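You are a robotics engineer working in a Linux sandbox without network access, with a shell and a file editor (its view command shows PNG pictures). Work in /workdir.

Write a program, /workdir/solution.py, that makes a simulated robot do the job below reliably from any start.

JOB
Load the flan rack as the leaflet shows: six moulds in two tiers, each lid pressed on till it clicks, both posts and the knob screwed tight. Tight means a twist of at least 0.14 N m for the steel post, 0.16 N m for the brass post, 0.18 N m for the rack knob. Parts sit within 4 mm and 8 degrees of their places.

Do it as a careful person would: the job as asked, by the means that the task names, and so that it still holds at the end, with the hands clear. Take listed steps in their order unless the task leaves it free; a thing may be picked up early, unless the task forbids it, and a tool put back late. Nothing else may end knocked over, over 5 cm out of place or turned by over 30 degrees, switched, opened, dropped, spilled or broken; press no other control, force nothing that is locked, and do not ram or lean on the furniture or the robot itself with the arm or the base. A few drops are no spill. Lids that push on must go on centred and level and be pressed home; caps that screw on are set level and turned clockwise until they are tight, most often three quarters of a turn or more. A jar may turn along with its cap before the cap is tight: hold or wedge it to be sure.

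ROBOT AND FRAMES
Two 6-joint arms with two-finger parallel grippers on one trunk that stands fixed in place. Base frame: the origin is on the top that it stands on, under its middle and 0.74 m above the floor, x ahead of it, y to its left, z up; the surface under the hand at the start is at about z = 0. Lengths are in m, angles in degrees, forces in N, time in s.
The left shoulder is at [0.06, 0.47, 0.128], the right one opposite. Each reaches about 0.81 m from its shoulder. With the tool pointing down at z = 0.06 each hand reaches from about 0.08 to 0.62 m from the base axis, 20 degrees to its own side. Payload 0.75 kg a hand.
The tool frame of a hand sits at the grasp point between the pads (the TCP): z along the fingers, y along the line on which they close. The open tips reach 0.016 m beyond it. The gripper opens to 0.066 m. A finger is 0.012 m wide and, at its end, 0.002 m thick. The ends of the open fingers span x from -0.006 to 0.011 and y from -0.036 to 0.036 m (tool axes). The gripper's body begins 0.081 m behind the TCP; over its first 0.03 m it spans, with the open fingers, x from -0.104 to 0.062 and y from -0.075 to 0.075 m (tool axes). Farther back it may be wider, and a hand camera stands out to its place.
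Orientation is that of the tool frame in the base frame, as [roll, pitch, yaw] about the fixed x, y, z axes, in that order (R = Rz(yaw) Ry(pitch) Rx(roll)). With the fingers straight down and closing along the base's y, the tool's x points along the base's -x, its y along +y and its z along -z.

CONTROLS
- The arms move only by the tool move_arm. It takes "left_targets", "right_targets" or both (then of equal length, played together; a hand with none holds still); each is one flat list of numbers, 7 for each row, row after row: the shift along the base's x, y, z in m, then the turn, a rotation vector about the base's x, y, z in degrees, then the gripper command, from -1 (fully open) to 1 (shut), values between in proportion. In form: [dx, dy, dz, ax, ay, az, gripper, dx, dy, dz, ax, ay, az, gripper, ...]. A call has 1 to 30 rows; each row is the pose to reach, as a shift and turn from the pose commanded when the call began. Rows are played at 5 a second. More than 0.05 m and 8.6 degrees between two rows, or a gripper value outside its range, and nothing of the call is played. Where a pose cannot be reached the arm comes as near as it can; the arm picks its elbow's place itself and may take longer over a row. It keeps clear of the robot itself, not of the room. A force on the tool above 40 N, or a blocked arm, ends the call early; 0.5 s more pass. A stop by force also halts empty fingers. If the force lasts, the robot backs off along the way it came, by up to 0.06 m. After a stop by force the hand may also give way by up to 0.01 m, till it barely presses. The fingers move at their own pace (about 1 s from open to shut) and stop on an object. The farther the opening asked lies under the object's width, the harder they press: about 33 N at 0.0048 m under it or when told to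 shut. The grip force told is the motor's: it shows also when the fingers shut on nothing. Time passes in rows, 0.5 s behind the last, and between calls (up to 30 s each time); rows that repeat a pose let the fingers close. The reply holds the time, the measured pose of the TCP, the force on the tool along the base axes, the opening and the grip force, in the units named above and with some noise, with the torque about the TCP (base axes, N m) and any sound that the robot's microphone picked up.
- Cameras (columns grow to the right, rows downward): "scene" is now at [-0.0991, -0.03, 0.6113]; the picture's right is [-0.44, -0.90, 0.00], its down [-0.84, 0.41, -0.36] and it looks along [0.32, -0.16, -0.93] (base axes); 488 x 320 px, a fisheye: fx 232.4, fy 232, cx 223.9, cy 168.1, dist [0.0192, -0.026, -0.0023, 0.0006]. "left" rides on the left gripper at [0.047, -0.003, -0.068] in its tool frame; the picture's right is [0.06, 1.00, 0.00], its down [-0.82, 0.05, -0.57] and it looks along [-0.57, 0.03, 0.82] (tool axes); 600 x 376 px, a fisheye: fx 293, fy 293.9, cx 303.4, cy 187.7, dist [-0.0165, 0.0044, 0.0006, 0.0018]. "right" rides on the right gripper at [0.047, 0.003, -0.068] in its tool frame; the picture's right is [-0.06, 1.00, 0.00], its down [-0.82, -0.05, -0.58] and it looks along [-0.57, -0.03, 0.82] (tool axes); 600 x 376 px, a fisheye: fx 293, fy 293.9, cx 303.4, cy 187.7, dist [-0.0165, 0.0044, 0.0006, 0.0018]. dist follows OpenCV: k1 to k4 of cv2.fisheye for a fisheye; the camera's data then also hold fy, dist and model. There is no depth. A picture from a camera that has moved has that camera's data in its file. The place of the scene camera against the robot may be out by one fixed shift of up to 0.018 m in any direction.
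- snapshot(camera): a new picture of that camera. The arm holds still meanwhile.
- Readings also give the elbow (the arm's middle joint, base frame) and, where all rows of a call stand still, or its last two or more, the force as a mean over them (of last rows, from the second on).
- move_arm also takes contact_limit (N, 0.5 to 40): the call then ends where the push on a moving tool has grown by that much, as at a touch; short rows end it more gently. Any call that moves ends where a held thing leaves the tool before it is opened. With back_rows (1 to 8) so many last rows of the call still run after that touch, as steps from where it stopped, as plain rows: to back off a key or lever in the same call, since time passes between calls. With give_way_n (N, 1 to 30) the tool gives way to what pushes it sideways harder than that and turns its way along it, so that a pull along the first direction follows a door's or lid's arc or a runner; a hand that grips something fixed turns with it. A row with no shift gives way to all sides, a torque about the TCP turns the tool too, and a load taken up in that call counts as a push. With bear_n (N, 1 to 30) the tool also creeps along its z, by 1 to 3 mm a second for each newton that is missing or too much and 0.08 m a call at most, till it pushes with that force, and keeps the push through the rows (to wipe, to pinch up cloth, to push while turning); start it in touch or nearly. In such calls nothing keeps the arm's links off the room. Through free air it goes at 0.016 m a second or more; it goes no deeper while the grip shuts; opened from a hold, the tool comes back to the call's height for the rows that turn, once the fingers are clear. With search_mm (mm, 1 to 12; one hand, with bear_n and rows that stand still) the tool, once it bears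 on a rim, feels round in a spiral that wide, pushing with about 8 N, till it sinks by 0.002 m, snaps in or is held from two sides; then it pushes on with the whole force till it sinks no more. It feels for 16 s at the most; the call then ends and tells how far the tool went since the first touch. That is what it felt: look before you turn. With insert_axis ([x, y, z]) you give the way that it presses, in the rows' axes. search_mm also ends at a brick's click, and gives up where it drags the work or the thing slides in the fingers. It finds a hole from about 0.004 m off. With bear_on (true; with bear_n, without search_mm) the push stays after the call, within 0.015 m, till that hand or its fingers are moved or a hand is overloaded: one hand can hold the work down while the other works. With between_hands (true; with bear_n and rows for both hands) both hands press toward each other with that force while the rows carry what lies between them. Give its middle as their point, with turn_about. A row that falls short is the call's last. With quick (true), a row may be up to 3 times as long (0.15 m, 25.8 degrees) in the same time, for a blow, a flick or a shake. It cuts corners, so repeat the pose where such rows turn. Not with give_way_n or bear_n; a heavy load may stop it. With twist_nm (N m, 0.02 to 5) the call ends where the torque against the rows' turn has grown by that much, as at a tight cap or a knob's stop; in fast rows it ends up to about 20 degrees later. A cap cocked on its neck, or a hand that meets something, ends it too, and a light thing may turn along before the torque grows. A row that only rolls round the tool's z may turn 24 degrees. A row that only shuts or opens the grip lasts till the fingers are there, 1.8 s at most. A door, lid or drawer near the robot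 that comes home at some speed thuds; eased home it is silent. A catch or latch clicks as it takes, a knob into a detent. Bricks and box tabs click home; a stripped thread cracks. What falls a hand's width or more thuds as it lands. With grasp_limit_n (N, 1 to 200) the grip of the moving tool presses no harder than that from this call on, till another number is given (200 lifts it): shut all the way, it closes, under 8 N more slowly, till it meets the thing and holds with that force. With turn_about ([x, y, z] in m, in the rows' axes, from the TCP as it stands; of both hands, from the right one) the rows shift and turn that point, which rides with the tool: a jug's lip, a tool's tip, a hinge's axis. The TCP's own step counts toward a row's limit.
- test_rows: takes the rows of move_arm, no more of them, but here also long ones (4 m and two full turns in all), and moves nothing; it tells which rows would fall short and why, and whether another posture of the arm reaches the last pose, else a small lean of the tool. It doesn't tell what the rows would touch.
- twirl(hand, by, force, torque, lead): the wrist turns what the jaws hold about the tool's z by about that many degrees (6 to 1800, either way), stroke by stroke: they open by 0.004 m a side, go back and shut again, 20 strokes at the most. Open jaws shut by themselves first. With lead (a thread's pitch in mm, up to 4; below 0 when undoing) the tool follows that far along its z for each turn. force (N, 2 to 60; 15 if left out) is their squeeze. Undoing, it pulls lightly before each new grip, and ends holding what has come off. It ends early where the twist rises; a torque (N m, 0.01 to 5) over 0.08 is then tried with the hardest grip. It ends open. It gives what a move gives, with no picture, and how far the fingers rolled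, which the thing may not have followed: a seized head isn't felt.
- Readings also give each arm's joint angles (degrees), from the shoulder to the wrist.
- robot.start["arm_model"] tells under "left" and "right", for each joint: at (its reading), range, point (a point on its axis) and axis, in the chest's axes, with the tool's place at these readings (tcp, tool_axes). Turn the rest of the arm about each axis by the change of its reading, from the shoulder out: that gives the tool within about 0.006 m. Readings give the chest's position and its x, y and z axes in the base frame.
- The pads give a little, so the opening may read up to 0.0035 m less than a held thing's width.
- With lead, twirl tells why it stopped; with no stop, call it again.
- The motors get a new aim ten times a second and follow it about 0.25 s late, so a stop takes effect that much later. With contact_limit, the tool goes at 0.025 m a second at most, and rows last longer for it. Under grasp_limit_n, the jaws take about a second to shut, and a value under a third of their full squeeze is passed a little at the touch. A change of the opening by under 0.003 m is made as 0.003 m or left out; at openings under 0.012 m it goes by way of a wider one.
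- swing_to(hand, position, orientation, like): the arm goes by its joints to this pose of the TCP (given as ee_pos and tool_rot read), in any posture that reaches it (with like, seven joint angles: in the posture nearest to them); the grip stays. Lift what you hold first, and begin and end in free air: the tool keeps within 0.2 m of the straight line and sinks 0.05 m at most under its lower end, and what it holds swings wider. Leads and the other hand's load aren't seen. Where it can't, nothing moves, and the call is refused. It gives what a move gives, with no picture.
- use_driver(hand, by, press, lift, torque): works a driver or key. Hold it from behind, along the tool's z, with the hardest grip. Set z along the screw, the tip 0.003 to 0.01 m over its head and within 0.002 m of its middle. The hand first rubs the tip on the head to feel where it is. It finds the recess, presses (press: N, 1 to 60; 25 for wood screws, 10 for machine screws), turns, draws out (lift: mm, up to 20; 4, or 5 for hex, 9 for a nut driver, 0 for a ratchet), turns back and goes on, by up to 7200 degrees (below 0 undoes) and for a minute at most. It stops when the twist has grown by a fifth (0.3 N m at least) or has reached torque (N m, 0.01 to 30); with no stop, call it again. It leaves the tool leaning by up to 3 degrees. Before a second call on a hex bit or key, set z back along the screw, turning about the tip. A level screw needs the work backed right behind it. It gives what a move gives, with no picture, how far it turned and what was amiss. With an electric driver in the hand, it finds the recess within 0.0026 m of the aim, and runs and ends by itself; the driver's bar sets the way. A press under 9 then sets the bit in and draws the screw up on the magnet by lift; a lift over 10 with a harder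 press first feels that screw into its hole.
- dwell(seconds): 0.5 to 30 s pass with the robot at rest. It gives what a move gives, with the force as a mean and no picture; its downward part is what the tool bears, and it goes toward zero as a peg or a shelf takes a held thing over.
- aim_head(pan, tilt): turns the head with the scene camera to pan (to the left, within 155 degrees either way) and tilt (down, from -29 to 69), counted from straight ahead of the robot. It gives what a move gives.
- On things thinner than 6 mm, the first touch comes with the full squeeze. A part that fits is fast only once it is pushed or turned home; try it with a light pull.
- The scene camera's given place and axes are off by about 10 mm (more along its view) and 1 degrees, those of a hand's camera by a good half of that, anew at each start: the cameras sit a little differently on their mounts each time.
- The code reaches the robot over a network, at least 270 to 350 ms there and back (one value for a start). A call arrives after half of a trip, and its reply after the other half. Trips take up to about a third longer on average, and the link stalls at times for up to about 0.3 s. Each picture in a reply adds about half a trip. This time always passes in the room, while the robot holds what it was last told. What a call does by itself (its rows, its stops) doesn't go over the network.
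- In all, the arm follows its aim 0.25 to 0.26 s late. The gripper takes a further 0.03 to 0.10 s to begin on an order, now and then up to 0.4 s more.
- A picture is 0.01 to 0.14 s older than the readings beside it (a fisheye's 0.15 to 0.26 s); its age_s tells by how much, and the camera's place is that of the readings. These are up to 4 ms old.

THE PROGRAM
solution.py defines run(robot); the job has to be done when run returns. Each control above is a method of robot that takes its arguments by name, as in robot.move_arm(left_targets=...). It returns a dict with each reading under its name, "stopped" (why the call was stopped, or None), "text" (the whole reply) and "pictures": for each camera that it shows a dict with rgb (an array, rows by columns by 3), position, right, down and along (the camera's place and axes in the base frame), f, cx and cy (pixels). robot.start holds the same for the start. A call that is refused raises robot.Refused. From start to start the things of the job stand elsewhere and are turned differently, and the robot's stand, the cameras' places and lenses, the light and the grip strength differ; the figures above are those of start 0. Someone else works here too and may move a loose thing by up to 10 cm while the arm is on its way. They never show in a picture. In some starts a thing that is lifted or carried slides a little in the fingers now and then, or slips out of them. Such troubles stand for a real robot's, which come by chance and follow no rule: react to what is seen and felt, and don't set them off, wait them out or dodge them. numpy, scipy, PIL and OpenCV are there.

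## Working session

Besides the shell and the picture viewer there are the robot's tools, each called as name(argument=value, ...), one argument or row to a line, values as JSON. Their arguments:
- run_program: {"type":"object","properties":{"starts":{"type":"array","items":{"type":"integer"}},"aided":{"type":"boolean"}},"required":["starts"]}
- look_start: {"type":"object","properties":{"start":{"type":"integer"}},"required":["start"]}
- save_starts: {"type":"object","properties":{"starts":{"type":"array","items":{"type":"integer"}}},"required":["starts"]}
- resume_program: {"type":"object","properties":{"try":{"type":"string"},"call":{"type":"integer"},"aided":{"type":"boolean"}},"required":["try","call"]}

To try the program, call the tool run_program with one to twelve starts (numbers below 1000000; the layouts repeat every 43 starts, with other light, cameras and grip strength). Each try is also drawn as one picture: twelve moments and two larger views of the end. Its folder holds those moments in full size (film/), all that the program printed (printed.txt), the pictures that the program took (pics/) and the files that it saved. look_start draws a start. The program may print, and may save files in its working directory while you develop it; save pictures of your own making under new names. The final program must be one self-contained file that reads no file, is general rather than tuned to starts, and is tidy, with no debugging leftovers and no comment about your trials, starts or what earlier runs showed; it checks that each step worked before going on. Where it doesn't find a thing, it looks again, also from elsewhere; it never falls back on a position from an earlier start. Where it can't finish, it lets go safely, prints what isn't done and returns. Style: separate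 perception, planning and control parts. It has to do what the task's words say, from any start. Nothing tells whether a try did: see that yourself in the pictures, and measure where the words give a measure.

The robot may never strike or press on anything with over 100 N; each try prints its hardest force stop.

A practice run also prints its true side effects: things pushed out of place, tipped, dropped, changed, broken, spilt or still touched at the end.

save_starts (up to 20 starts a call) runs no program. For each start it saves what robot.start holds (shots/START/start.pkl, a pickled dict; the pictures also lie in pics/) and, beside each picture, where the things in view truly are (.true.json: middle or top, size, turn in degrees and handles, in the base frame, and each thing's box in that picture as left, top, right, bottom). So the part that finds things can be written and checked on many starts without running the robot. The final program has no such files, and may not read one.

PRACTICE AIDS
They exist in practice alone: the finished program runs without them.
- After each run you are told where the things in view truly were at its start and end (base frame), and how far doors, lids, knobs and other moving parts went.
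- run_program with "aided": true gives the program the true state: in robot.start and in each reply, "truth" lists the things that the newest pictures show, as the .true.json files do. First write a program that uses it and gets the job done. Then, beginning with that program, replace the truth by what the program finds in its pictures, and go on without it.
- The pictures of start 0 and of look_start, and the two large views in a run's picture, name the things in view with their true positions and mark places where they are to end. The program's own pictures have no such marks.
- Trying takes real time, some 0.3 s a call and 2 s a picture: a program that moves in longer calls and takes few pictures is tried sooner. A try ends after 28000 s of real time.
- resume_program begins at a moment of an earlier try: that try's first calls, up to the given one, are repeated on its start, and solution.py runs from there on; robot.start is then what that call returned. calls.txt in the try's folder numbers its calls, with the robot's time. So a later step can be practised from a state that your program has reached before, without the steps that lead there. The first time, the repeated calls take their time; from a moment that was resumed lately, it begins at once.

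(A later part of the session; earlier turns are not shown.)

```bash
cd /workdir && ls src dev my && wc -l src/*.py dev/*.py && cp -r src my/src_020 && cat dev/harness.py && cat my/build.sh
```

```text
dev:
drop_test.py
e1.py
e2.py
e3.py
e4.py
e5.py
e_fine.py
harness.py
kin.py
press_test.py
press_test2.py
tmp_parts.py
vis.py
x0.py

my:
a.png
aims.py
b.png
b1.py
b2.py
b3.py
b4.py
b5.py
b6.py
b7.py
b8.py
b9.py
basefit.py
bench.py
bend.py
build.sh
cal.py
cog.py
core.py
core_old.py
cover.py
dims.py
dims2.py
draw.py
dry.py
edit1.py
elb.py
err.py
errfit.py
ev.py
fallen.py
falses.py
fine.py
fing.py
fits.py
fr.py
fscore.py
glare.py
j.py
knobdims.py
knobside.py
kp.py
lids.py
looks.py
mk.sh
mont.png
mont.py
mounts.pkl
mounts.py
mv.py
poses.pkl
postdims.py
postdims2.py
pr.py
presses.py
rel.py
right.py
right2.py
s0.png
s1.png
sc.py
scores.py
shelf.py
show.py
src_010
src_011
src_013
src_017
src_018
src_old
stiff.py
stock.pkl
stock.py
stock2.py
sub.py
surv.py
survey.pkl
sv.py
t.sh
t1.py
t2.py
t3.py
t4.py
t5.py
t6.py
t7.py
t8.py
tr.py
tw.py
v.py
yaws.py
z.py

src:
a_geometry.py
b_picture.py
c_parts.py
d_search.py
e_plan.py
f_arm.py
g_job.py
   178 src/a_geometry.py
   157 src/b_picture.py
   338 src/c_parts.py
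   430 src/d_search.py
   222 src/e_plan.py
   265 src/f_arm.py
   567 src/g_job.py
    31 dev/drop_test.py
    30 dev/e1.py
    42 dev/e2.py
   158 dev/e3.py
   224 dev/e4.py
    54 dev/e5.py
    27 dev/e_fine.py
   172 dev/harness.py
    30 dev/kin.py
    44 dev/press_test.py
    43 dev/press_test2.py
   137 dev/tmp_parts.py
    58 dev/vis.py
    39 dev/x0.py
  3246 total


# ---- dev harness ----
import pickle, traceback, os, time, re, builtins
LOGF = TRACE = None
def _load(run):
    out = []
    with open('/workdir/runs/%s/log.pkl' % run, 'rb') as f:
        while True:
            try: x = pickle.load(f)
            except Exception: break
            out.append(x)
    files = sorted((f for f in os.listdir('/workdir/runs/%s/pics' % run) if f.endswith('.png') and not f.startswith('000')), key=lambda f: int(f.split('_')[0]))
    shots = [p for x in out if x['kind'] == 'call' for p in ((x.get('r') or {}).get('pictures') or {}).values() if 'path' not in p]
    for p, f in zip(shots[::-1], files[::-1]): p['path'] = '/workdir/runs/%s/pics/%s' % (run, f)
    return out
def _unpack(r):
    if not r.get('pictures'): return r
    return dict(r, pictures={k: p if 'rgb' in p else dict(p, rgb=cv2.imread(p['path'])[..., ::-1]) for k, p in r['pictures'].items()})
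def note(kind, **kw):
    if kind == 'call' and kw.get('r') and kw['r'].get('pictures'):
        kw['r'] = dict(kw['r'], pictures={k: {a: b for a, b in p.items() if a != 'rgb'} for k, p in kw['r']['pictures'].items()})
    if LOGF: pickle.dump(dict(kind=kind, **kw), LOGF); LOGF.flush()
def say(*a):
    if TRACE:
        builtins.print('#%d' % REC.n, *['%.2f' % x if isinstance(x, (float, np.floating)) else x for x in a], file=TRACE, flush=True)
def print(*a):
    say('!!', *a); builtins.print('#%d' % REC.n, *[str(x)[:150] for x in a])
    _TROUBLES.append(a)
    if len(_TROUBLES) > _MOST[0]: raise RuntimeError('enough')
_TROUBLES, _MOST = [], [5]
_PLAIN = re.compile(r"^(t|(left|right)_[a-z_ ]+|chest \w+|head pan, tilt|(left|right) joints allow.*?):")
class Recorder:
    def __init__(s, robot, past=(), start=None):
        s.robot, s.past, s.n, s.truth, s.t = robot, list(past), 0, [], 0
        s.start = start or robot.start
        s.Refused = getattr(robot, 'Refused', Exception)
        note('start', r=s.start, n=0)
    def __getattr__(s, name):
        def call(**kw):
            s.n += 1
            if s.past:
                l = s.past.pop(0)
                assert l['name'] == name, ('replay differs', s.n, l['name'], name)
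                if l.get('refused'):
                    note('call', name=name, kw=kw, refused=l['refused'], n=s.n); raise s.Refused(l['refused'])
                r = _unpack(l['r'])
            else:
                try: r = getattr(s.robot, name)(**kw)
                except s.Refused as e:
                    note('call', name=name, kw=kw, refused=str(e), n=s.n); say('   REFUSED', name, str(e)[:300]); raise
            ex = [l for l in r['text'].split('\n') if l.strip() and not _PLAIN.match(l)] if name != 'snapshot' else []
            if ex: say('     >', name, ' | '.join(ex)[:400])
            note('call', name=name, kw=kw, r=r, n=s.n); s.last = r; s.t = r.get('t', s.t)
            if r.get('truth'): s.truth = r['truth']
            return r
        return call
_fit_edges, _LASTFIT = fit_edges, [None]
def fit_edges(picture, model, guess, sigma, reaches, covered=None):
    f = _fit_edges(picture, model, guess, sigma, reaches, covered); _LASTFIT[0] = (model, covered, f); return f
def _traced(name, guess_of):
    inner = globals()[name]
    def outer(picture, *a, **kw):
        f = inner(picture, *a, **kw); model, covered, _ = _LASTFIT[0]
        P = np.vstack([apply(f.pose, e.points) for e in model(apply(inverse(f.pose), picture.pose[:3, 3]))])
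        if covered: P = P[~covered(P)]
        label, guess = guess_of(*a, **kw); d = step_between(guess, f.pose)
        note('fit', n=REC.n, name=name + ' ' + label, fit=tuple(f), guess=guess, cam=picture.pose.copy(), shot=getattr(picture, 'shot', None), pixels=picture.project(P).astype(np.float32), hand=(picture.camera, picture.joints, picture.gap), tool=getattr(picture, 'tool', None), blockers=[x for x in list(a) + list(kw.values()) if isinstance(x, list)], parts=[(t.kind.name, t.pose.copy()) for t in JOB[0].rack.parts])
        say('    ', name, label, 'shot', getattr(picture, 'shot', None), 'sup', f.support, f.matches, 'd', d[:3] / MM, d[3:] / DEG)
        return f
    globals()[name] = outer
_traced('sight', lambda kind, guess, *a, **k: (kind.name, guess))
_traced('search_fallen', lambda kind, place, *a: (kind.name, upright(place)))
_traced('sight_held', lambda kind, tool, hold: (kind.name, tool @ hold))
_traced('sight_rack', lambda rack, *a, **k: ('rack', rack.base.pose))
def _after(cls, name, fn, before=None):
    inner = getattr(cls, name)
    def outer(self, *a, **kw):
        if before: before(self, *a, **kw)
        r = inner(self, *a, **kw)
        if fn: fn(self, r, *a, **kw)
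        return r
    setattr(cls, name, outer)
_TRUE = {'mould': 'flan mould', 'lid': 'mould lid', 'shelf': 'rack shelf', 'cover': 'rack cover', 'steel post': 'steel post', 'base': 'flan rack base'}
def _true(thing):
    T = [t for t in REC.truth if t['name'] == _TRUE.get(thing.kind.name)]
    return min(T, key=lambda t: np.linalg.norm(np.r_[t['centre'][:2], t['foot_top_z'][0]] - thing.position), default=None)
def _true_text(job, thing):
    t, b = _true(thing), _true(job.rack.base)
    if not t: return ''
    s = 'true %s z %.1f tilt %s yaw %s' % (np.array(t['centre'][:2]) / MM, t['foot_top_z'][0] / MM, t['tilt'], t['yaw'])
    if b and job.rack.bears(thing):
        d = np.array(t['centre'][:2]) - b['centre'][:2]
        s += ' r %.1f ang %.1f dyaw %.1f base %s %s' % (np.hypot(*d) / MM, wrap(np.arctan2(d[1], d[0]) - (b['yaw'] + 30) * DEG, 120 * DEG) / DEG, wrap((t['yaw'] - b['yaw']) * DEG, thing.kind.period or 7) / DEG, np.array(b['centre'][:2]) / MM, b['yaw'])
    return s
def _move_text(m): return '%s %s at %s lean %.0f yaw %.0f cost %.0f' % (m.arm.side, m.thing.kind.name, m.thing.position / MM, tilt_of(-m.grasp) / DEG, tool_yaw(m.thing.pose @ m.grasp) / DEG, m.cost)
JOB = []
_after(Job, 'work', None, JOB.append)
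_after(Arm, 'look', lambda s, p: (setattr(p, 'shot', REC.n), setattr(p, 'tool', s.tool)))
def _settled(s, r, target, point=TIP, way=UP, **k):
    d = apply(s.tool, point) - apply(target, point)
    say('     settle n', REC.n - s.__dict__.pop('_n0'), (d - way * d[2])[:2] / MM, 'z', d[2] / MM, 'tilt', step_between(target, s.tool)[3:5] / DEG, 'elbow %.0f' % (s.q[2] / DEG))
    s._dip = (target, way)
def _dipped(s, r, point, rise, short):
    target, way = s._dip; d = apply(s.tool, point) - apply(target, point)
    say('     dip', rise / MM, (d - way * d[2])[:2] / MM, 'z', d[2] / MM, 'n', REC.n - s.__dict__.pop('_n1'), 'bias', s.bias[1] / DEG)
_after(Arm, 'settle', _settled, lambda s, *a, **k: setattr(s, '_n0', REC.n))
_after(Arm, 'dip', _dipped, lambda s, *a, **k: setattr(s, '_n1', REC.n))
_after(Arm, 'shut', lambda s, r, *a: say('     shut gap', s.gap / MM, 'N', s.squeeze))
_after(Arm, 'roll', lambda s, r, angle: say('       roll %.0f twist' % (angle / DEG), s.twist, 'F', np.array(REC.last[s.side + '_contact_force'])))
_after(Arm, 'press', lambda s, r, force: say('     press', force, 'moved', rot(-s.kin.azimuth(s.tool[:3, 3]) * UP) @ (apply(s.tool, TIP) - s.__dict__.pop('_p0')) / MM, 'lean %.0f' % (tilt_of(-s.tool) / DEG), _rel(s, LID)), lambda s, force: setattr(s, '_p0', apply(s.tool, TIP)))
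class _P(pickle.Pickler):
    def persistent_id(s, o): return ('kind', o.name) if isinstance(o, Kind) else ('robot', 0) if isinstance(o, Recorder) else None
class _U(pickle.Unpickler):
    def persistent_load(s, i): return REC if i[0] == 'robot' else next(k for k in list(STOCK) + [BASE] if k.name == i[1])
def _plain(job):
    things = job.loose + (job.rack.parts if job.rack else [])
    return dict(things=[t.__dict__ for t in things], nloose=len(job.loose), level=job.rack.level, ground=job.ground.__dict__, slack=job.slack and job.slack.side,
                rest={k: v for k, v in job.__dict__.items() if k not in ('arms', 'rack', 'ground', 'slack', 'loose')},
                arms=[{k: v for k, v in a.__dict__.items() if k not in ('kin', 'held', 'robot')} for a in job.arms])
def _restore(job, d):
    things = [Thing(t['kind'], t['pose']) for t in d['things']]
    for t, x in zip(things, d['things']): t.__dict__.update(x)
    job.loose, parts = things[:d['nloose']], things[d['nloose']:]
    job.rack = Rack(parts[0]); job.rack.parts, job.rack.level = parts, d['level']
    job.ground = Ground.__new__(Ground); job.ground.__dict__.update(d['ground']); job.__dict__.update(d['rest'])
    for a, x in zip(job.arms, d['arms']): a.__dict__.update(x)
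    job.slack = next((a for a in job.arms if a.side == d['slack']), None)
def _step(s):
    say('=== t %.0f cpu %.0f' % (REC.t, time.process_time()), s.undone()[0], len(s.undone()))
    if s.rack:
        import gzip
        with gzip.open('state_%d.pkl' % REC.n, 'wb') as f: _P(f).dump(_plain(s))
_after(Job, 'step', None, _step)
_after(Job, 'preview', lambda s, r, move, seat: say('  preview seat shift', step_between(seat, s.rack.seat(move.thing.kind))[:3] / MM))
_after(Job, 'sink', lambda s, r, arm, kind, tool: say('  lowered', step_between(tool, arm.tool)[:3] / MM, arm.sounds, _rel(arm, kind)))
_after(Job, 'on_stud', lambda s, r, arm, seat: say('  on stud', r, (inverse(s.rack.base.pose @ seat) @ arm.tool @ arm.hold)[:3, 3] / MM, _true_text(s, Thing(arm.held.kind, arm.tool @ arm.hold))))
_after(Job, 'press_home', lambda s, r, arm: say('  pressed', _rel(arm, LID)))
_after(Arm, 'wind', lambda s, r, *a: say('   wound', r, 'idle', np.mean(s.idle_twists)))
def _rel(arm, kind):
    if kind is not LID: return str()
    p = apply(arm.tool, TIP); near = lambda name: min([t for t in REC.truth if t['name'] == name], key=lambda t: np.hypot(*(np.array(t['centre']) - p)[:2]) + abs(t['foot_top_z'][1] - p[2]), default=None)
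    a, b = near('mould lid'), near('flan mould')
    return 'lid-mould %s z %.0f tilt %s/%s' % ((np.array(a['centre']) - b['centre'])[:2] / MM, (a['foot_top_z'][0] - b['foot_top_z'][0]) / MM, a['tilt'], b['tilt']) if a and b else str()
_after(Job, 'choose', lambda s, r, kind, target: say('  choose', _move_text(r[0]), 'spot', None if r[1] is None else r[1][:2, 3] / MM, 'seat', target[:3, 3] / MM))
_after(Job, 'take', lambda s, r, *a: say('  took', _move_text(r), _true_text(s, r.thing)))
_after(Job, 'release', None, lambda s, arm, thing: say('  release: foot', (arm.tool @ arm.hold)[:3, 3] / MM, 'tilt %.1f' % (tilt_of(arm.tool @ arm.hold) / DEG), 'q', arm.q / DEG, _true_text(s, thing)))
_after(Job, 'lay_down', lambda s, r, arm: say('  laid down', [(t['name'], t['tilt']) for t in REC.truth if t['tilt'] > 5]))
_after(Job, 'refind', lambda s, r, arm, thing, w: tilt_of(thing.pose) > DEG and say('  refound', thing.extent[0] / MM, 'axis', thing.pose[:3, 2] * 100, 'q', arm.q / DEG, _true_text(s, thing)))
_after(Job, 'inspect', lambda s, r, move, seat: say('  placed', _true_text(s, move.thing)))
_after(Job, 'regrip', lambda s, r, arm, thing, h, sq: say('   regrip h', r / MM, 'N', sq, _true_text(s, thing), '| plate', _true_text(s, [p for p in s.rack.parts if p.kind.period][-1])))
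_after(Job, 'note_stock', lambda s, r, p: (say('  stock', '; '.join('%s %s' % (t.kind.name, (t.position / MM).round()) for t in s.loose), 'base', s.rack.base.position / MM, yaw_of(s.rack.base.pose) / DEG, 'offsets', *[a.offsets / DEG for a in s.arms]), note('stock', n=REC.n, ground=s.ground.__dict__, loose=[(t.kind.name, t.pose) for t in s.loose])))
np.set_printoptions(precision=1, suppress=True, linewidth=200, sign=' ')
_job = run
def run(robot):
    global REC, LOGF, TRACE
    cv2.setNumThreads(1)
    LOGF, TRACE = open('log.pkl', 'wb'), open('trace.txt', 'w')
    start = None
    if RESUME:
        start = pickle.load(open('/workdir/runs/%s/log.pkl' % RESUME[0], 'rb'))['r']
    REC = Recorder(robot, (), start)
    if RESUME:
        import gzip
        REC.n = RESUME[1]; init = Job.__init__
        def resumed(job, robot):
            init(job, robot); _restore(job, _U(gzip.open('/workdir/runs/%s/state_%d.pkl' % RESUME)).load())
        Job.__init__ = resumed
    try: _job(REC)
    except Exception: say(traceback.format_exc()); builtins.print(traceback.format_exc()[-600:])
    finally:
        say('end t %.0f cpu %.0f' % (REC.t, time.process_time())); LOGF.close(); TRACE.close()
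# usage: build.sh [RUN CALL | final]
cd /workdir; cat src/[a-g]_*.py > my/core.py
if [ "$1" = final ]; then cp my/core.py solution.py
else ( cat my/core.py; if [ -n "$1" ]; then echo "RESUME = ('$1', $2)"; else echo "RESUME = None"; fi; cat dev/harness.py ) > solution.py; fi
python -c "import ast;ast.parse(open('solution.py').read())"
```

```bash
cd /workdir && cat src/g_job.py | head -520
```

```text
# ======================================================================================
# The job
# ======================================================================================
TIER = [MOULD] * 3 + [LID] * 3
LEAFLET = TIER + [STEEL, SHELF, BRASS] + TIER + [COVER, KNOB]
PATIENCE = 12
STAGING_REACH = 0.53
SURE = 0.35
TWIST_MARGIN = 0.035
THREAD_PLAY = 14 * MM


class Job:
    """Knows where the rack and the loose parts are, and works through the leaflet."""

    def __init__(self, robot):
        self.arms = [Arm(robot, 'left'), Arm(robot, 'right')]
        self.shoulders = [arm.kin.shoulder for arm in self.arms]
        self.rack = self.ground = self.slack = None
        self.loose, self.missed, self.doubts, self.fixed, self.surveys = [], [], [], TRUNK, 0

    # ---------------------------------------------------------------- getting about
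    def obstacles(self, without=None):
        things = self.loose + (self.rack.parts if self.rack else [])
        held = [arm.held for arm in self.arms]
        return np.vstack([self.fixed, part_obstacles(t for t in things if t is not without and t not in held)])

    def go(self, arm, goal, avoiding=()):
        for stop in waypoints(arm.tool, goal):
            arm.follow(route(arm.kin, arm.tool, stop, arm.points(), np.vstack([self.obstacles(), *avoiding])))

    def park(self, arm):
        goal = park_pose(arm.kin)
        if np.linalg.norm(step_between(arm.tool, goal)[:3]) > 30 * MM:
            self.go(arm, goal)

    def travel(self, arm, goal, avoiding=()):
        for other in self.arms:
            if other is not arm:
                self.park(other)
        self.go(arm, goal, avoiding)

    # ---------------------------------------------------------------- finding things
    def overview(self):
        pictures = []
        for arm in self.arms:
            arm.aim_fingers(FULL_GAP)
            for tool in overview_poses(arm.kin, self.surveys):
                self.travel(arm, tool)
                pictures.append(arm.look())
        self.surveys += 1
        return pictures

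    def pinned(self, pictures):
        return [arm.pin(picture) for arm in self.arms for picture in pictures if picture.camera == arm.side]

    def circle_plate(self, arm, kind, place):
        """Sightings of a plate from several sides."""
        sightings = []
        for tool in calibration_poses(arm.kin, place):
            if arm.kin.stretch(tool) < arm.kin.longest:
                self.travel(arm, tool)
                picture = arm.look()
                fit = sight_plate(picture, kind, place)
                if fit.support > 0.5:
                    sightings.append((picture.joints, inverse(fit.pose) @ picture.pose))
        if len(sightings) < 4:
            raise Trouble('the %s does not show well enough' % kind.name)
        return sightings

    def prepare(self):
        """Calibrate the arms, one on the base and one on the shelf, and take stock of the table."""
        pictures = self.overview()
        for arm in self.arms:
            own = [picture for picture in pictures if picture.camera == arm.side]
            arm.mount = finger_mount(own, arm.kin, arm.offsets)
        places = find_plates(self.pinned(pictures))
        arms = sorted(self.arms, key=lambda arm: flat_distance(arm.kin.shoulder, places[0])
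                      - flat_distance(arm.kin.shoulder, places[1]))
        plates = [Thing(kind, upright(place)) for kind, place in zip((BASE, SHELF), places)]
        sightings = [self.circle_plate(arm, plate.kind, plate.position) for arm, plate in zip(arms, plates)]
        mounts = [arm.mount for arm in arms]
        for _ in range(2):
            ground = Ground(self.pinned(pictures), plates)
            for arm, plate, seen, mount in zip(arms, plates, sightings, mounts):
                arm.offsets, arm.mount, plate.pose = solve_calibration(
                    arm.kin, mount, seen, ground.level(plate.position, PLATE_RADIUS))
        base = plates[0]
        second = best_sighting([picture for picture in self.pinned(pictures) if picture.camera == arms[1].side],
                               base.position, partial(sight_plate, kind=BASE, near=base.position))
        if second.support < 0.5:
            raise Trouble('the %s hand does not see the base' % arms[1].side)
        turns = shoulder_errors([arm.kin.shoulder for arm in arms], [base.pose, second.pose])
        for arm, turn in zip(arms, turns):
            arm.offsets[0] += turn * arm.kin.swing
        base.pose = upright(arms[0].kin.shoulder, turns[0]) @ pose(-arms[0].kin.shoulder) @ base.pose
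        self.rack = Rack(base)
        self.note_stock(self.pinned(pictures))

    def astray(self):
        """The parts that lie on the rack, but not in their places."""
        return [thing for thing in self.loose if self.rack.bears(thing)]

    def out_of_order(self, thing):
        return self.rack.bears(thing) or lies(thing.pose)

    def note_stock(self, pictures):
        self.ground, found = take_stock(pictures, self.rack.parts + self.astray(), self.shoulders, self.missed)
        self.loose, self.fixed = self.astray() + found, ground_obstacles(self.ground)

    def survey(self):
        """Look over the whole table again."""
        pictures = self.overview()
        fit = best_sighting(pictures, self.rack.base.position,
                            partial(search_rack, rack=self.rack, blockers=solids_of(self.astray())))
        if not self.astray():
            if fit.support < SURE:
                raise Trouble('the rack is not in view')
            self.rack.move_to(fit.pose)
        self.note_stock(pictures)

    def others(self, thing):
        return solids_of(other for other in self.loose + self.rack.parts if other is not thing)

    def refind(self, arm, thing, within):
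        """Update the pose of a loose thing from a new picture."""
        fit = sight_loose(arm.look(), thing, within, self.others(thing), (8 if self.rack.bears(thing) else 0.4) * DEG)
        if fit.support < SURE:
            self.loose.remove(thing)
            self.missed.append(thing)
            raise Trouble('the %s is not where it was seen' % thing.kind.name)
        thing.pose = at_rest(fit.pose)

    def approach(self, move):
        """Look at the thing from near by; tells whether it stands or lies as the move was planned for."""
        arm, thing, axis = move.arm, move.thing, move.thing.pose[:3, 2]
        arm.aim_fingers(FULL_GAP)
        anywhere_near = part_obstacles([thing]) + [0, 0, 0.1, 0, 0]
        self.travel(arm, viewpoint(arm.kin, thing, thing.pose @ move.grasp, self.obstacles()), [anywhere_near])
        self.refind(arm, thing, 30 * MM)
        return thing.pose[:3, 2] @ axis > np.cos(35 * DEG)

    def see_rack(self, picture, blockers=()):
        """The base's pose as this picture shows it."""
        fit = sight_rack(picture, self.rack, [*blockers, *solids_of(
            thing for thing in self.loose if all(thing is not arm.held for arm in self.arms))])
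        if fit.support < SURE:
            raise Trouble('the rack is not where it was seen')
        return fit.pose

    def see_hold(self, arm, picture):
        """Note how the held thing sits in the fingers now; tells whether that shows."""
        fit = sight_held(picture, arm.held.kind, arm.tool, arm.hold)
        if not arm.grips(arm.held.kind):
            raise Trouble('the %s has left the hand' % arm.held.kind.name)
        if fit.support > SURE:
            arm.hold = inverse(arm.tool) @ fit.pose
        return fit.support > SURE

    def preview(self, move, seat):
        """Look at the seat with the empty hand, turned as it will be when it brings the part."""
        arm, kind = move.arm, move.thing.kind
        arm.aim_fingers(FULL_GAP)
        tool = raised(turned(self.rack.base.pose @ seat, move.turn) @ move.grasp, kind.entry)
        self.hover(arm, tool, lift_needed(tool[None], hand_points(FULL_GAP), self.obstacles(), 4 * MM)[0])
        picture = arm.look()
        self.rack.move_to(self.see_rack(picture))
        if kind is LID:
            mould = self.rack.open_mould()
            fit = locate(picture, MOULD.edges, mould.pose, sigmas(2 * MM, 0.3 * MM, 0.1 * DEG), self.others(mould),
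                         (8, 4, 3, 2, 2))
            if fit.support < SURE:
                raise Trouble('the mould that is to get its lid does not show')
            mould.pose = fit.pose

    # ---------------------------------------------------------------- choosing
    def best_move(self, things, target, into_seat):
        return cheapest(plan_move(arm, thing, target, self.obstacles(thing), into_seat)
                        for thing in things for arm in self.arms)

    def rescue(self, thing):
        """The move that puts a part back on the table, upright, and the spot for it."""
        others, plans = [other for other in self.loose + self.rack.parts if other is not thing], []
        for arm in self.arms:
            spots = free_spots(self.ground, others, thing.kind, [thing.position, arm.kin.shoulder], 0.3)
            plans += [(plan_move(arm, thing, spot, self.obstacles(thing), False), spot)
                      for spot in (spots if lies(thing.pose) else [thing.home])]
        if not any(move for move, _ in plans):
            raise Trouble('neither hand can set the %s right' % thing.kind.name)
        return min(plans, key=lambda plan: plan[0].cost if plan[0] else np.inf)

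    def choose(self, kind, target):
        """The next move for a part of this kind, and the spot on the table for it, unless it goes to its seat.

        A part that is astray or lies is set right first; one that the wrong hand reaches is put ready for the other.
        """
        for thing in self.loose:
            if self.out_of_order(thing):
                return self.rescue(thing)
        things = [thing for thing in self.loose if thing.kind is kind]
        things = [thing for thing in things if thing.staged] or things
        if not things:
            self.missed.clear()
            raise Trouble('no %s is in view' % kind.name)
        direct = self.best_move(things, target, True)
        if direct and (things[0].staged or tilt_of(-direct.grasp) < 9 * DEG):
            return direct, None
        spots = free_spots(self.ground, self.loose + self.rack.parts, kind, self.shoulders, STAGING_REACH)
        second = self.best_move([Thing(kind, spot) for spot in spots], target, True)
        first = second and self.best_move(things, second.thing.pose, False)
        if first and (not direct or first.cost + second.cost + STAGING_COST < direct.cost):
            return first, second.thing.pose
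        if not direct:
            raise Trouble('neither hand can bring the %s to its place' % kind.name)
        return direct, None

    # ---------------------------------------------------------------- taking and putting
    def grasp(self, arm, thing, grasp):
        """From over the thing, bring the fingers round it and shut them."""
        kind, tool = thing.kind, thing.pose @ grasp
        arm.shunned.append(tool)
        arm.move(raised(tool, thing.clear - 5 * MM), 10 * MM)
        arm.settle(tool, tolerance=1.5 * MM)
        arm.move(tool, 10 * MM)
        arm.centre(tool)
        if np.linalg.norm(step_between(arm.tool, tool)[:3]) > 5 * MM:
            raise Trouble('the fingers do not get round the %s' % kind.name)
        arm.hold = inverse(arm.tool) @ thing.pose
        arm.hold[1, 3] -= apply(arm.hold, kind.tips * UP)[1]
        arm.shut(kind.squeeze)
        if not arm.grips(kind):
            raise Trouble('the fingers have not got the %s' % kind.name)
        arm.shunned.pop()

    def take(self, arm, thing, target, into_seat):
        """Pick up the thing that the hand has come near to; gives the move that is to bring it to the target."""
        kind, move = thing.kind, plan_move(arm, thing, target, self.obstacles(thing), into_seat)
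        if move is None:
            raise Trouble('the %s is out of reach' % kind.name)
        arm.aim_fingers(kind.opening)
        self.travel(arm, raised(thing.pose @ move.grasp, thing.clear))
        self.refind(arm, thing, 0)
        self.grasp(arm, thing, move.grasp)
        arm.held, thing.home = thing, thing.pose if into_seat else turned(target, move.turn)
        room = kind.tips if lies(thing.pose) else 6 * MM if self.rack.bears(thing) else 0
        arm.move(raised(arm.tool, 22 * MM + room), 10 * MM)
        return move

    def hover(self, arm, tool, height):
        """Go over a pose of the tool, by some way more than the height if the arm reaches there."""
        poses = [raised(tool, height + extra) for extra in (HOVER, 10 * MM, 6 * MM)]
        self.travel(arm, next((p for p in poses if arm.kin.stretch(p) < arm.kin.longest - MM), poses[-1]))

    def release(self, arm, thing):
        """Open the fingers and raise them straight up till they are clear of the thing."""
        arm.open(thing.kind.opening)
        rise = thing.position[2] + thing.kind.height + 8 * MM - apply(arm.tool, TIP)[2]
        if rise > 0:
            arm.move(raised(arm.tool, rise), 10 * MM)

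    def lay_down(self, arm):
        """Put the held thing on the table, at its home."""
        thing = arm.held
        self.hover(arm, thing.home @ inverse(arm.hold), 8 * MM)
        self.see_hold(arm, arm.look())
        tool = thing.home @ inverse(arm.hold)
        arm.move(raised(tool, 5 * MM), 6 * MM)
        arm.move(raised(tool, -3 * MM), 2 * MM, touching=True)
        thing.pose = thing.home
        self.release(arm, thing)

    def enter(self, arm, kind, tool, reach):
        """Dip the part in the fingers into the mouth of its seat; tells whether it has gone in.

        Where it lands on the rim, it is lifted and tried again, first in the same spot, then around it.
        """
        foot, drop = arm.hold[:3, 3], min(kind.entry - kind.rest, 6 * MM)
        mouth = raised(tool, kind.entry)

        def height():
            return apply(arm.tool, foot)[2] - apply(mouth, foot)[2]

        arm.move(arm.before_dip(mouth, foot, 5 * MM), 6 * MM)
        arm.sounds.clear()
        rim = -np.inf
        for shift in [np.zeros(3)] * 2 + list(reach * heading(np.array([0, 180, 120, 300, 60, 240]) * DEG)):
            arm.settle(pose(shift) @ mouth, foot, arm.dip_way(foot))
            arm.dip(foot, -7 * MM - height(), 9 * MM)
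            if kind is LID:
                arm.press(10)
            rim = max(rim, height())
            if arm.clicked() or height() < max(-0.5 * drop, rim - 0.7 * drop):
                return True
            arm.dip(foot, 5 * MM - height(), 2.5 * MM)
        return False

    def sink(self, arm, kind, tool):
        """Lower the part, which has entered its seat, all the way."""
        def height():
            return step_between(tool, arm.tool)[2]

        if kind.period:
            arm.move(raised(tool, -2 * MM), 2.5 * MM, touching=True)
            arm.press(3)
        elif height() > kind.rest + 0.5 * MM:
            arm.dip(arm.hold[:3, 3], kind.rest - 2 * MM - height(), 5 * MM)
        if not -6 * MM < height() < kind.rest + 3.5 * MM:
            raise Trouble('the %s does not go into its seat' % kind.name)

    def line_up(self, arm, seat):
        """Bring the held part over its seat and take a last look; gives the tool's pose that seats it."""
        kind = arm.held.kind
        self.hover(arm, self.rack.base.pose @ seat @ inverse(arm.hold), kind.entry)
        picture = arm.look()
        if not self.see_hold(arm, picture):
            raise Trouble('the %s does not sit right in the hand' % kind.name)
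        if not kind.period:
            base = self.see_rack(picture, Thing(kind, arm.tool @ arm.hold).solids())
            if kind is not LID:
                self.rack.move_to(base)
            elif flat_distance(base[:3, 3], self.rack.base.position) > 5 * MM:
                raise Trouble('the rack has moved')
        return self.rack.base.pose @ seat @ inverse(arm.hold)

    def on_stud(self, arm, seat):
        """Whether a picture, too, shows the part in the fingers down on its stud."""
        kind, picture = arm.held.kind, arm.look()
        if not self.see_hold(arm, picture):
            return False
        self.rack.move_to(self.see_rack(picture, Thing(kind, arm.tool @ arm.hold).solids()))
        off = (inverse(self.rack.base.pose @ seat) @ arm.tool @ arm.hold)[:3, 3]
        return np.hypot(*off[:2]) < 3 * MM and off[2] < kind.entry - 1.2 * MM

    def insert(self, arm, seat):
        """Put the held part into its seat."""
        thing, kind = arm.held, arm.held.kind
        for reach in (1.4 * MM, 2.2 * MM, 3 * MM):
            tool = self.line_up(arm, seat)
            if self.enter(arm, kind, tool, reach):
                self.sink(arm, kind, tool)
                if not kind.twist or self.on_stud(arm, seat):
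                    thing.pose = self.rack.base.pose @ seat
                    return
                arm.move(raised(arm.tool, kind.entry), 5 * MM)
        raise Trouble('the %s does not find its way in' % kind.name)

    def press_home(self, arm):
        """Let go of the lid, so that it lies level, and press beside its knob till it clicks."""
        arm.open(LID.width + 6 * MM)
        for force in (14, 20, 26, 32):
            if not arm.clicked():
                arm.press(force)
        if not arm.clicked():
            raise Trouble('the lid does not click')

    def sits_right(self, arm, thing, seat):
        """Look at a part that has been put in its seat, note where it is, and tell whether that will do."""
        kind = thing.kind
        arm.aim_fingers(FULL_GAP)
        self.travel(arm, viewpoint(arm.kin, thing, arm.tool, self.obstacles()))
        picture = arm.look()
        if not kind.period:
            self.rack.move_to(self.see_rack(picture))
        place = self.rack.base.pose @ seat
        fit = sight(picture, kind, place, self.others(thing), (0.4 if kind is MOULD else 3) * DEG)
        if fit.support < SURE:
            raise Trouble('the %s does not show in its place' % kind.name)
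        off = inverse(place) @ fit.pose
        thing.pose = upright(fit.pose[:3, 3], yaw_of(fit.pose))
        return (np.hypot(*off[:2, 3]) < (6 if kind.period else 3) * MM and abs(off[2, 3]) < 4 * MM
                and tilt_of(off) < 5 * DEG and abs(yaw_of(off)) < 2.5 * DEG)

    def reseat(self, move, seat):
        """Take a part that sits askew, lift it a little and set it down in its place."""
        arm, thing, kind = move.arm, move.thing, move.thing.kind
        lift = (4 if kind.period else 11) * MM
        arm.aim_fingers(kind.opening)
        self.travel(arm, raised(thing.pose @ move.grasp, kind.clear))
        self.grasp(arm, thing, move.grasp)
        arm.move(raised(arm.tool, lift), 5 * MM)
        tool = self.rack.base.pose @ seat @ inverse(arm.hold)
        if kind.period:
            arm.move(raised(tool, lift), 5 * MM)
        elif not self.enter(arm, kind, tool, 2 * MM):
            arm.held = thing
            raise Trouble('the %s does not find its way in' % kind.name)
        self.sink(arm, kind, tool)
        self.release(arm, thing)

    def inspect(self, move, seat):
        """Make sure that the part sits in its seat, setting it right if need be."""
        thing = move.thing
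        for _ in range(2):
            if self.sits_right(move.arm, thing, seat):
                break
            self.reseat(move, seat)
        else:
            if not self.sits_right(move.arm, thing, seat):
                raise Trouble('the %s does not sit in its place' % thing.kind.name)
        place = self.rack.base.pose @ seat
        thing.pose = turned(place, yaw_of(inverse(place) @ thing.pose))

    def add(self, kind):
        """Put the next part on the rack, or bring it a stage nearer."""
        seat = self.rack.seat(kind)
        move, spot = self.choose(kind, self.rack.base.pose @ seat)
        arm, thing, tool = move.arm, move.thing, move.thing.pose @ move.grasp
        try:
            if spot is None:
                self.preview(move, seat)
                if self.approach(move):
                    self.put_on(arm, thing, self.rack.seat(kind) if kind is LID else seat)
            elif self.approach(move):
                thing.staged = not self.out_of_order(thing)
                self.take(arm, thing, spot, False)
                self.lay_down(arm)
        except Trouble:
            arm.shunned.append(tool)
            raise

    def put_on(self, arm, thing, seat):
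        """Take the thing that the hand has come near to, and put it in its seat on the rack."""
        kind, move = thing.kind, self.take(arm, thing, self.rack.base.pose @ seat, True)
        seat = turned(seat, move.turn)
        self.insert(arm, seat)
        if kind.twist:
            self.start_thread(arm, thing)
            self.slack = arm
        elif kind is LID:
            self.press_home(arm)
            self.release(arm, thing)
            try:
                self.inspect(move, seat)
            except Trouble as trouble:
                self.doubts.append('a lid has clicked, but %s' % trouble)
                self.clear_hands()
                thing.pose = self.rack.base.pose @ seat
        else:
            self.release(arm, thing)
            self.inspect(move, seat)
        self.loose.remove(thing)
        self.rack.parts.append(thing)

    # ---------------------------------------------------------------- screwing
    def start_thread(self, arm, thing):
        """Turn the part about its own axis, however it sits in the fingers, so that its thread takes."""
        start, arm.held = inverse(thing.pose) @ arm.tool, None
        turns = np.arange(6 * DEG, min(arm.roll_left(1), 150 * DEG), 6 * DEG)
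        arm.follow([turned(thing.pose, -turn) @ start for turn in turns], touching=True)

    def over_thread(self, arm, thing, height):
        """Bring the open fingers upright round the part that is being screwed on."""
        kind = thing.kind
        if arm.grips(kind):
            arm.open(kind.width + THREAD_PLAY)
            yaw = tool_yaw(arm.tool)
        else:
            yaw = arm.kin.azimuth(thing.position)
            arm.aim_fingers(kind.width + THREAD_PLAY)
            self.travel(arm, raised(upright(thing.position) @ grasp_of(kind, yaw, 0), height + kind.clear))
            self.see_thread(arm, thing, height)
        arm.move(raised(upright(thing.position) @ grasp_of(kind, yaw, 0), height), 5 * MM)

    def see_thread(self, arm, thing, height):
        """Look at the part that is being screwed on; gives its height over its seat."""
        fit = sight(arm.look(), thing.kind, raised(thing.pose, height), tilt=DEG)
        if fit.support < SURE:
            raise Trouble('the %s does not show on its stud' % thing.kind.name)
        shift = (apply(fit.pose, thing.kind.tips * UP) - thing.position) * [1, 1, 0]
        self.rack.move_to(pose(shift) @ self.rack.base.pose)
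        return fit.pose[2, 3] - thing.position[2]

    def regrip(self, arm, thing, height, squeeze):
        """Roll the open fingers back and take the part on the wrist's axis; gives its height over its seat."""
        for share in (1 / 3, 1 / 2, 1):
            arm.roll(-share * arm.roll_left(-1))
            arm.idle_twists.append(-arm.twist)
        height = self.see_thread(arm, thing, height)
        arm.centre(raised(upright(thing.position) @ grasp_of(thing.kind, tool_yaw(arm.tool), 0), height))
        arm.shut(squeeze)
        if not arm.grips(thing.kind):
            raise Trouble('the fingers have not got the %s' % thing.kind.name)
        return height

    def tighten(self):
        """Screw the last part down, stroke by stroke, till it bears its twist."""
        arm, thing = self.slack, self.rack.parts[-1]
        kind, height, squeeze, twists = thing.kind, thing.kind.rest, thing.kind.squeeze, []
        self.over_thread(arm, thing, height)
        for _ in range(12):
            height = self.regrip(arm, thing, height, squeeze)
            stride = (10 if twists else 20 if height < 2 * MM else 60) * DEG
            twists = arm.wind(max(part.twist for part in LEAFLET) + TWIST_MARGIN, stride)
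            if len(twists) == 3:
                if np.mean(twists) > kind.twist + TWIST_MARGIN:
                    self.release(arm, thing)
                    self.slack = None
                    return
                squeeze *= 1.25
            arm.open(kind.width + THREAD_PLAY)
        raise Trouble('the %s does not come tight' % kind.name)

    # ---------------------------------------------------------------- the whole
    def clear_hands(self):
        """Put down what is held and bring the hands up."""
        for arm in self.arms:
            if arm.held and arm.grips(arm.held.kind):
                self.rise(arm)
                self.lay_down(arm)
            if arm.grip > 0.99:
                arm.open(min(arm.gap + 14 * MM, FULL_GAP))
            self.rise(arm)

    def rise(self, arm):
        if not arm.aim_known:
            arm.relax()
        lift = lift_needed(arm.tool[None], arm.points(), self.obstacles(), 15 * MM)[0]
        if lift > 0:
```

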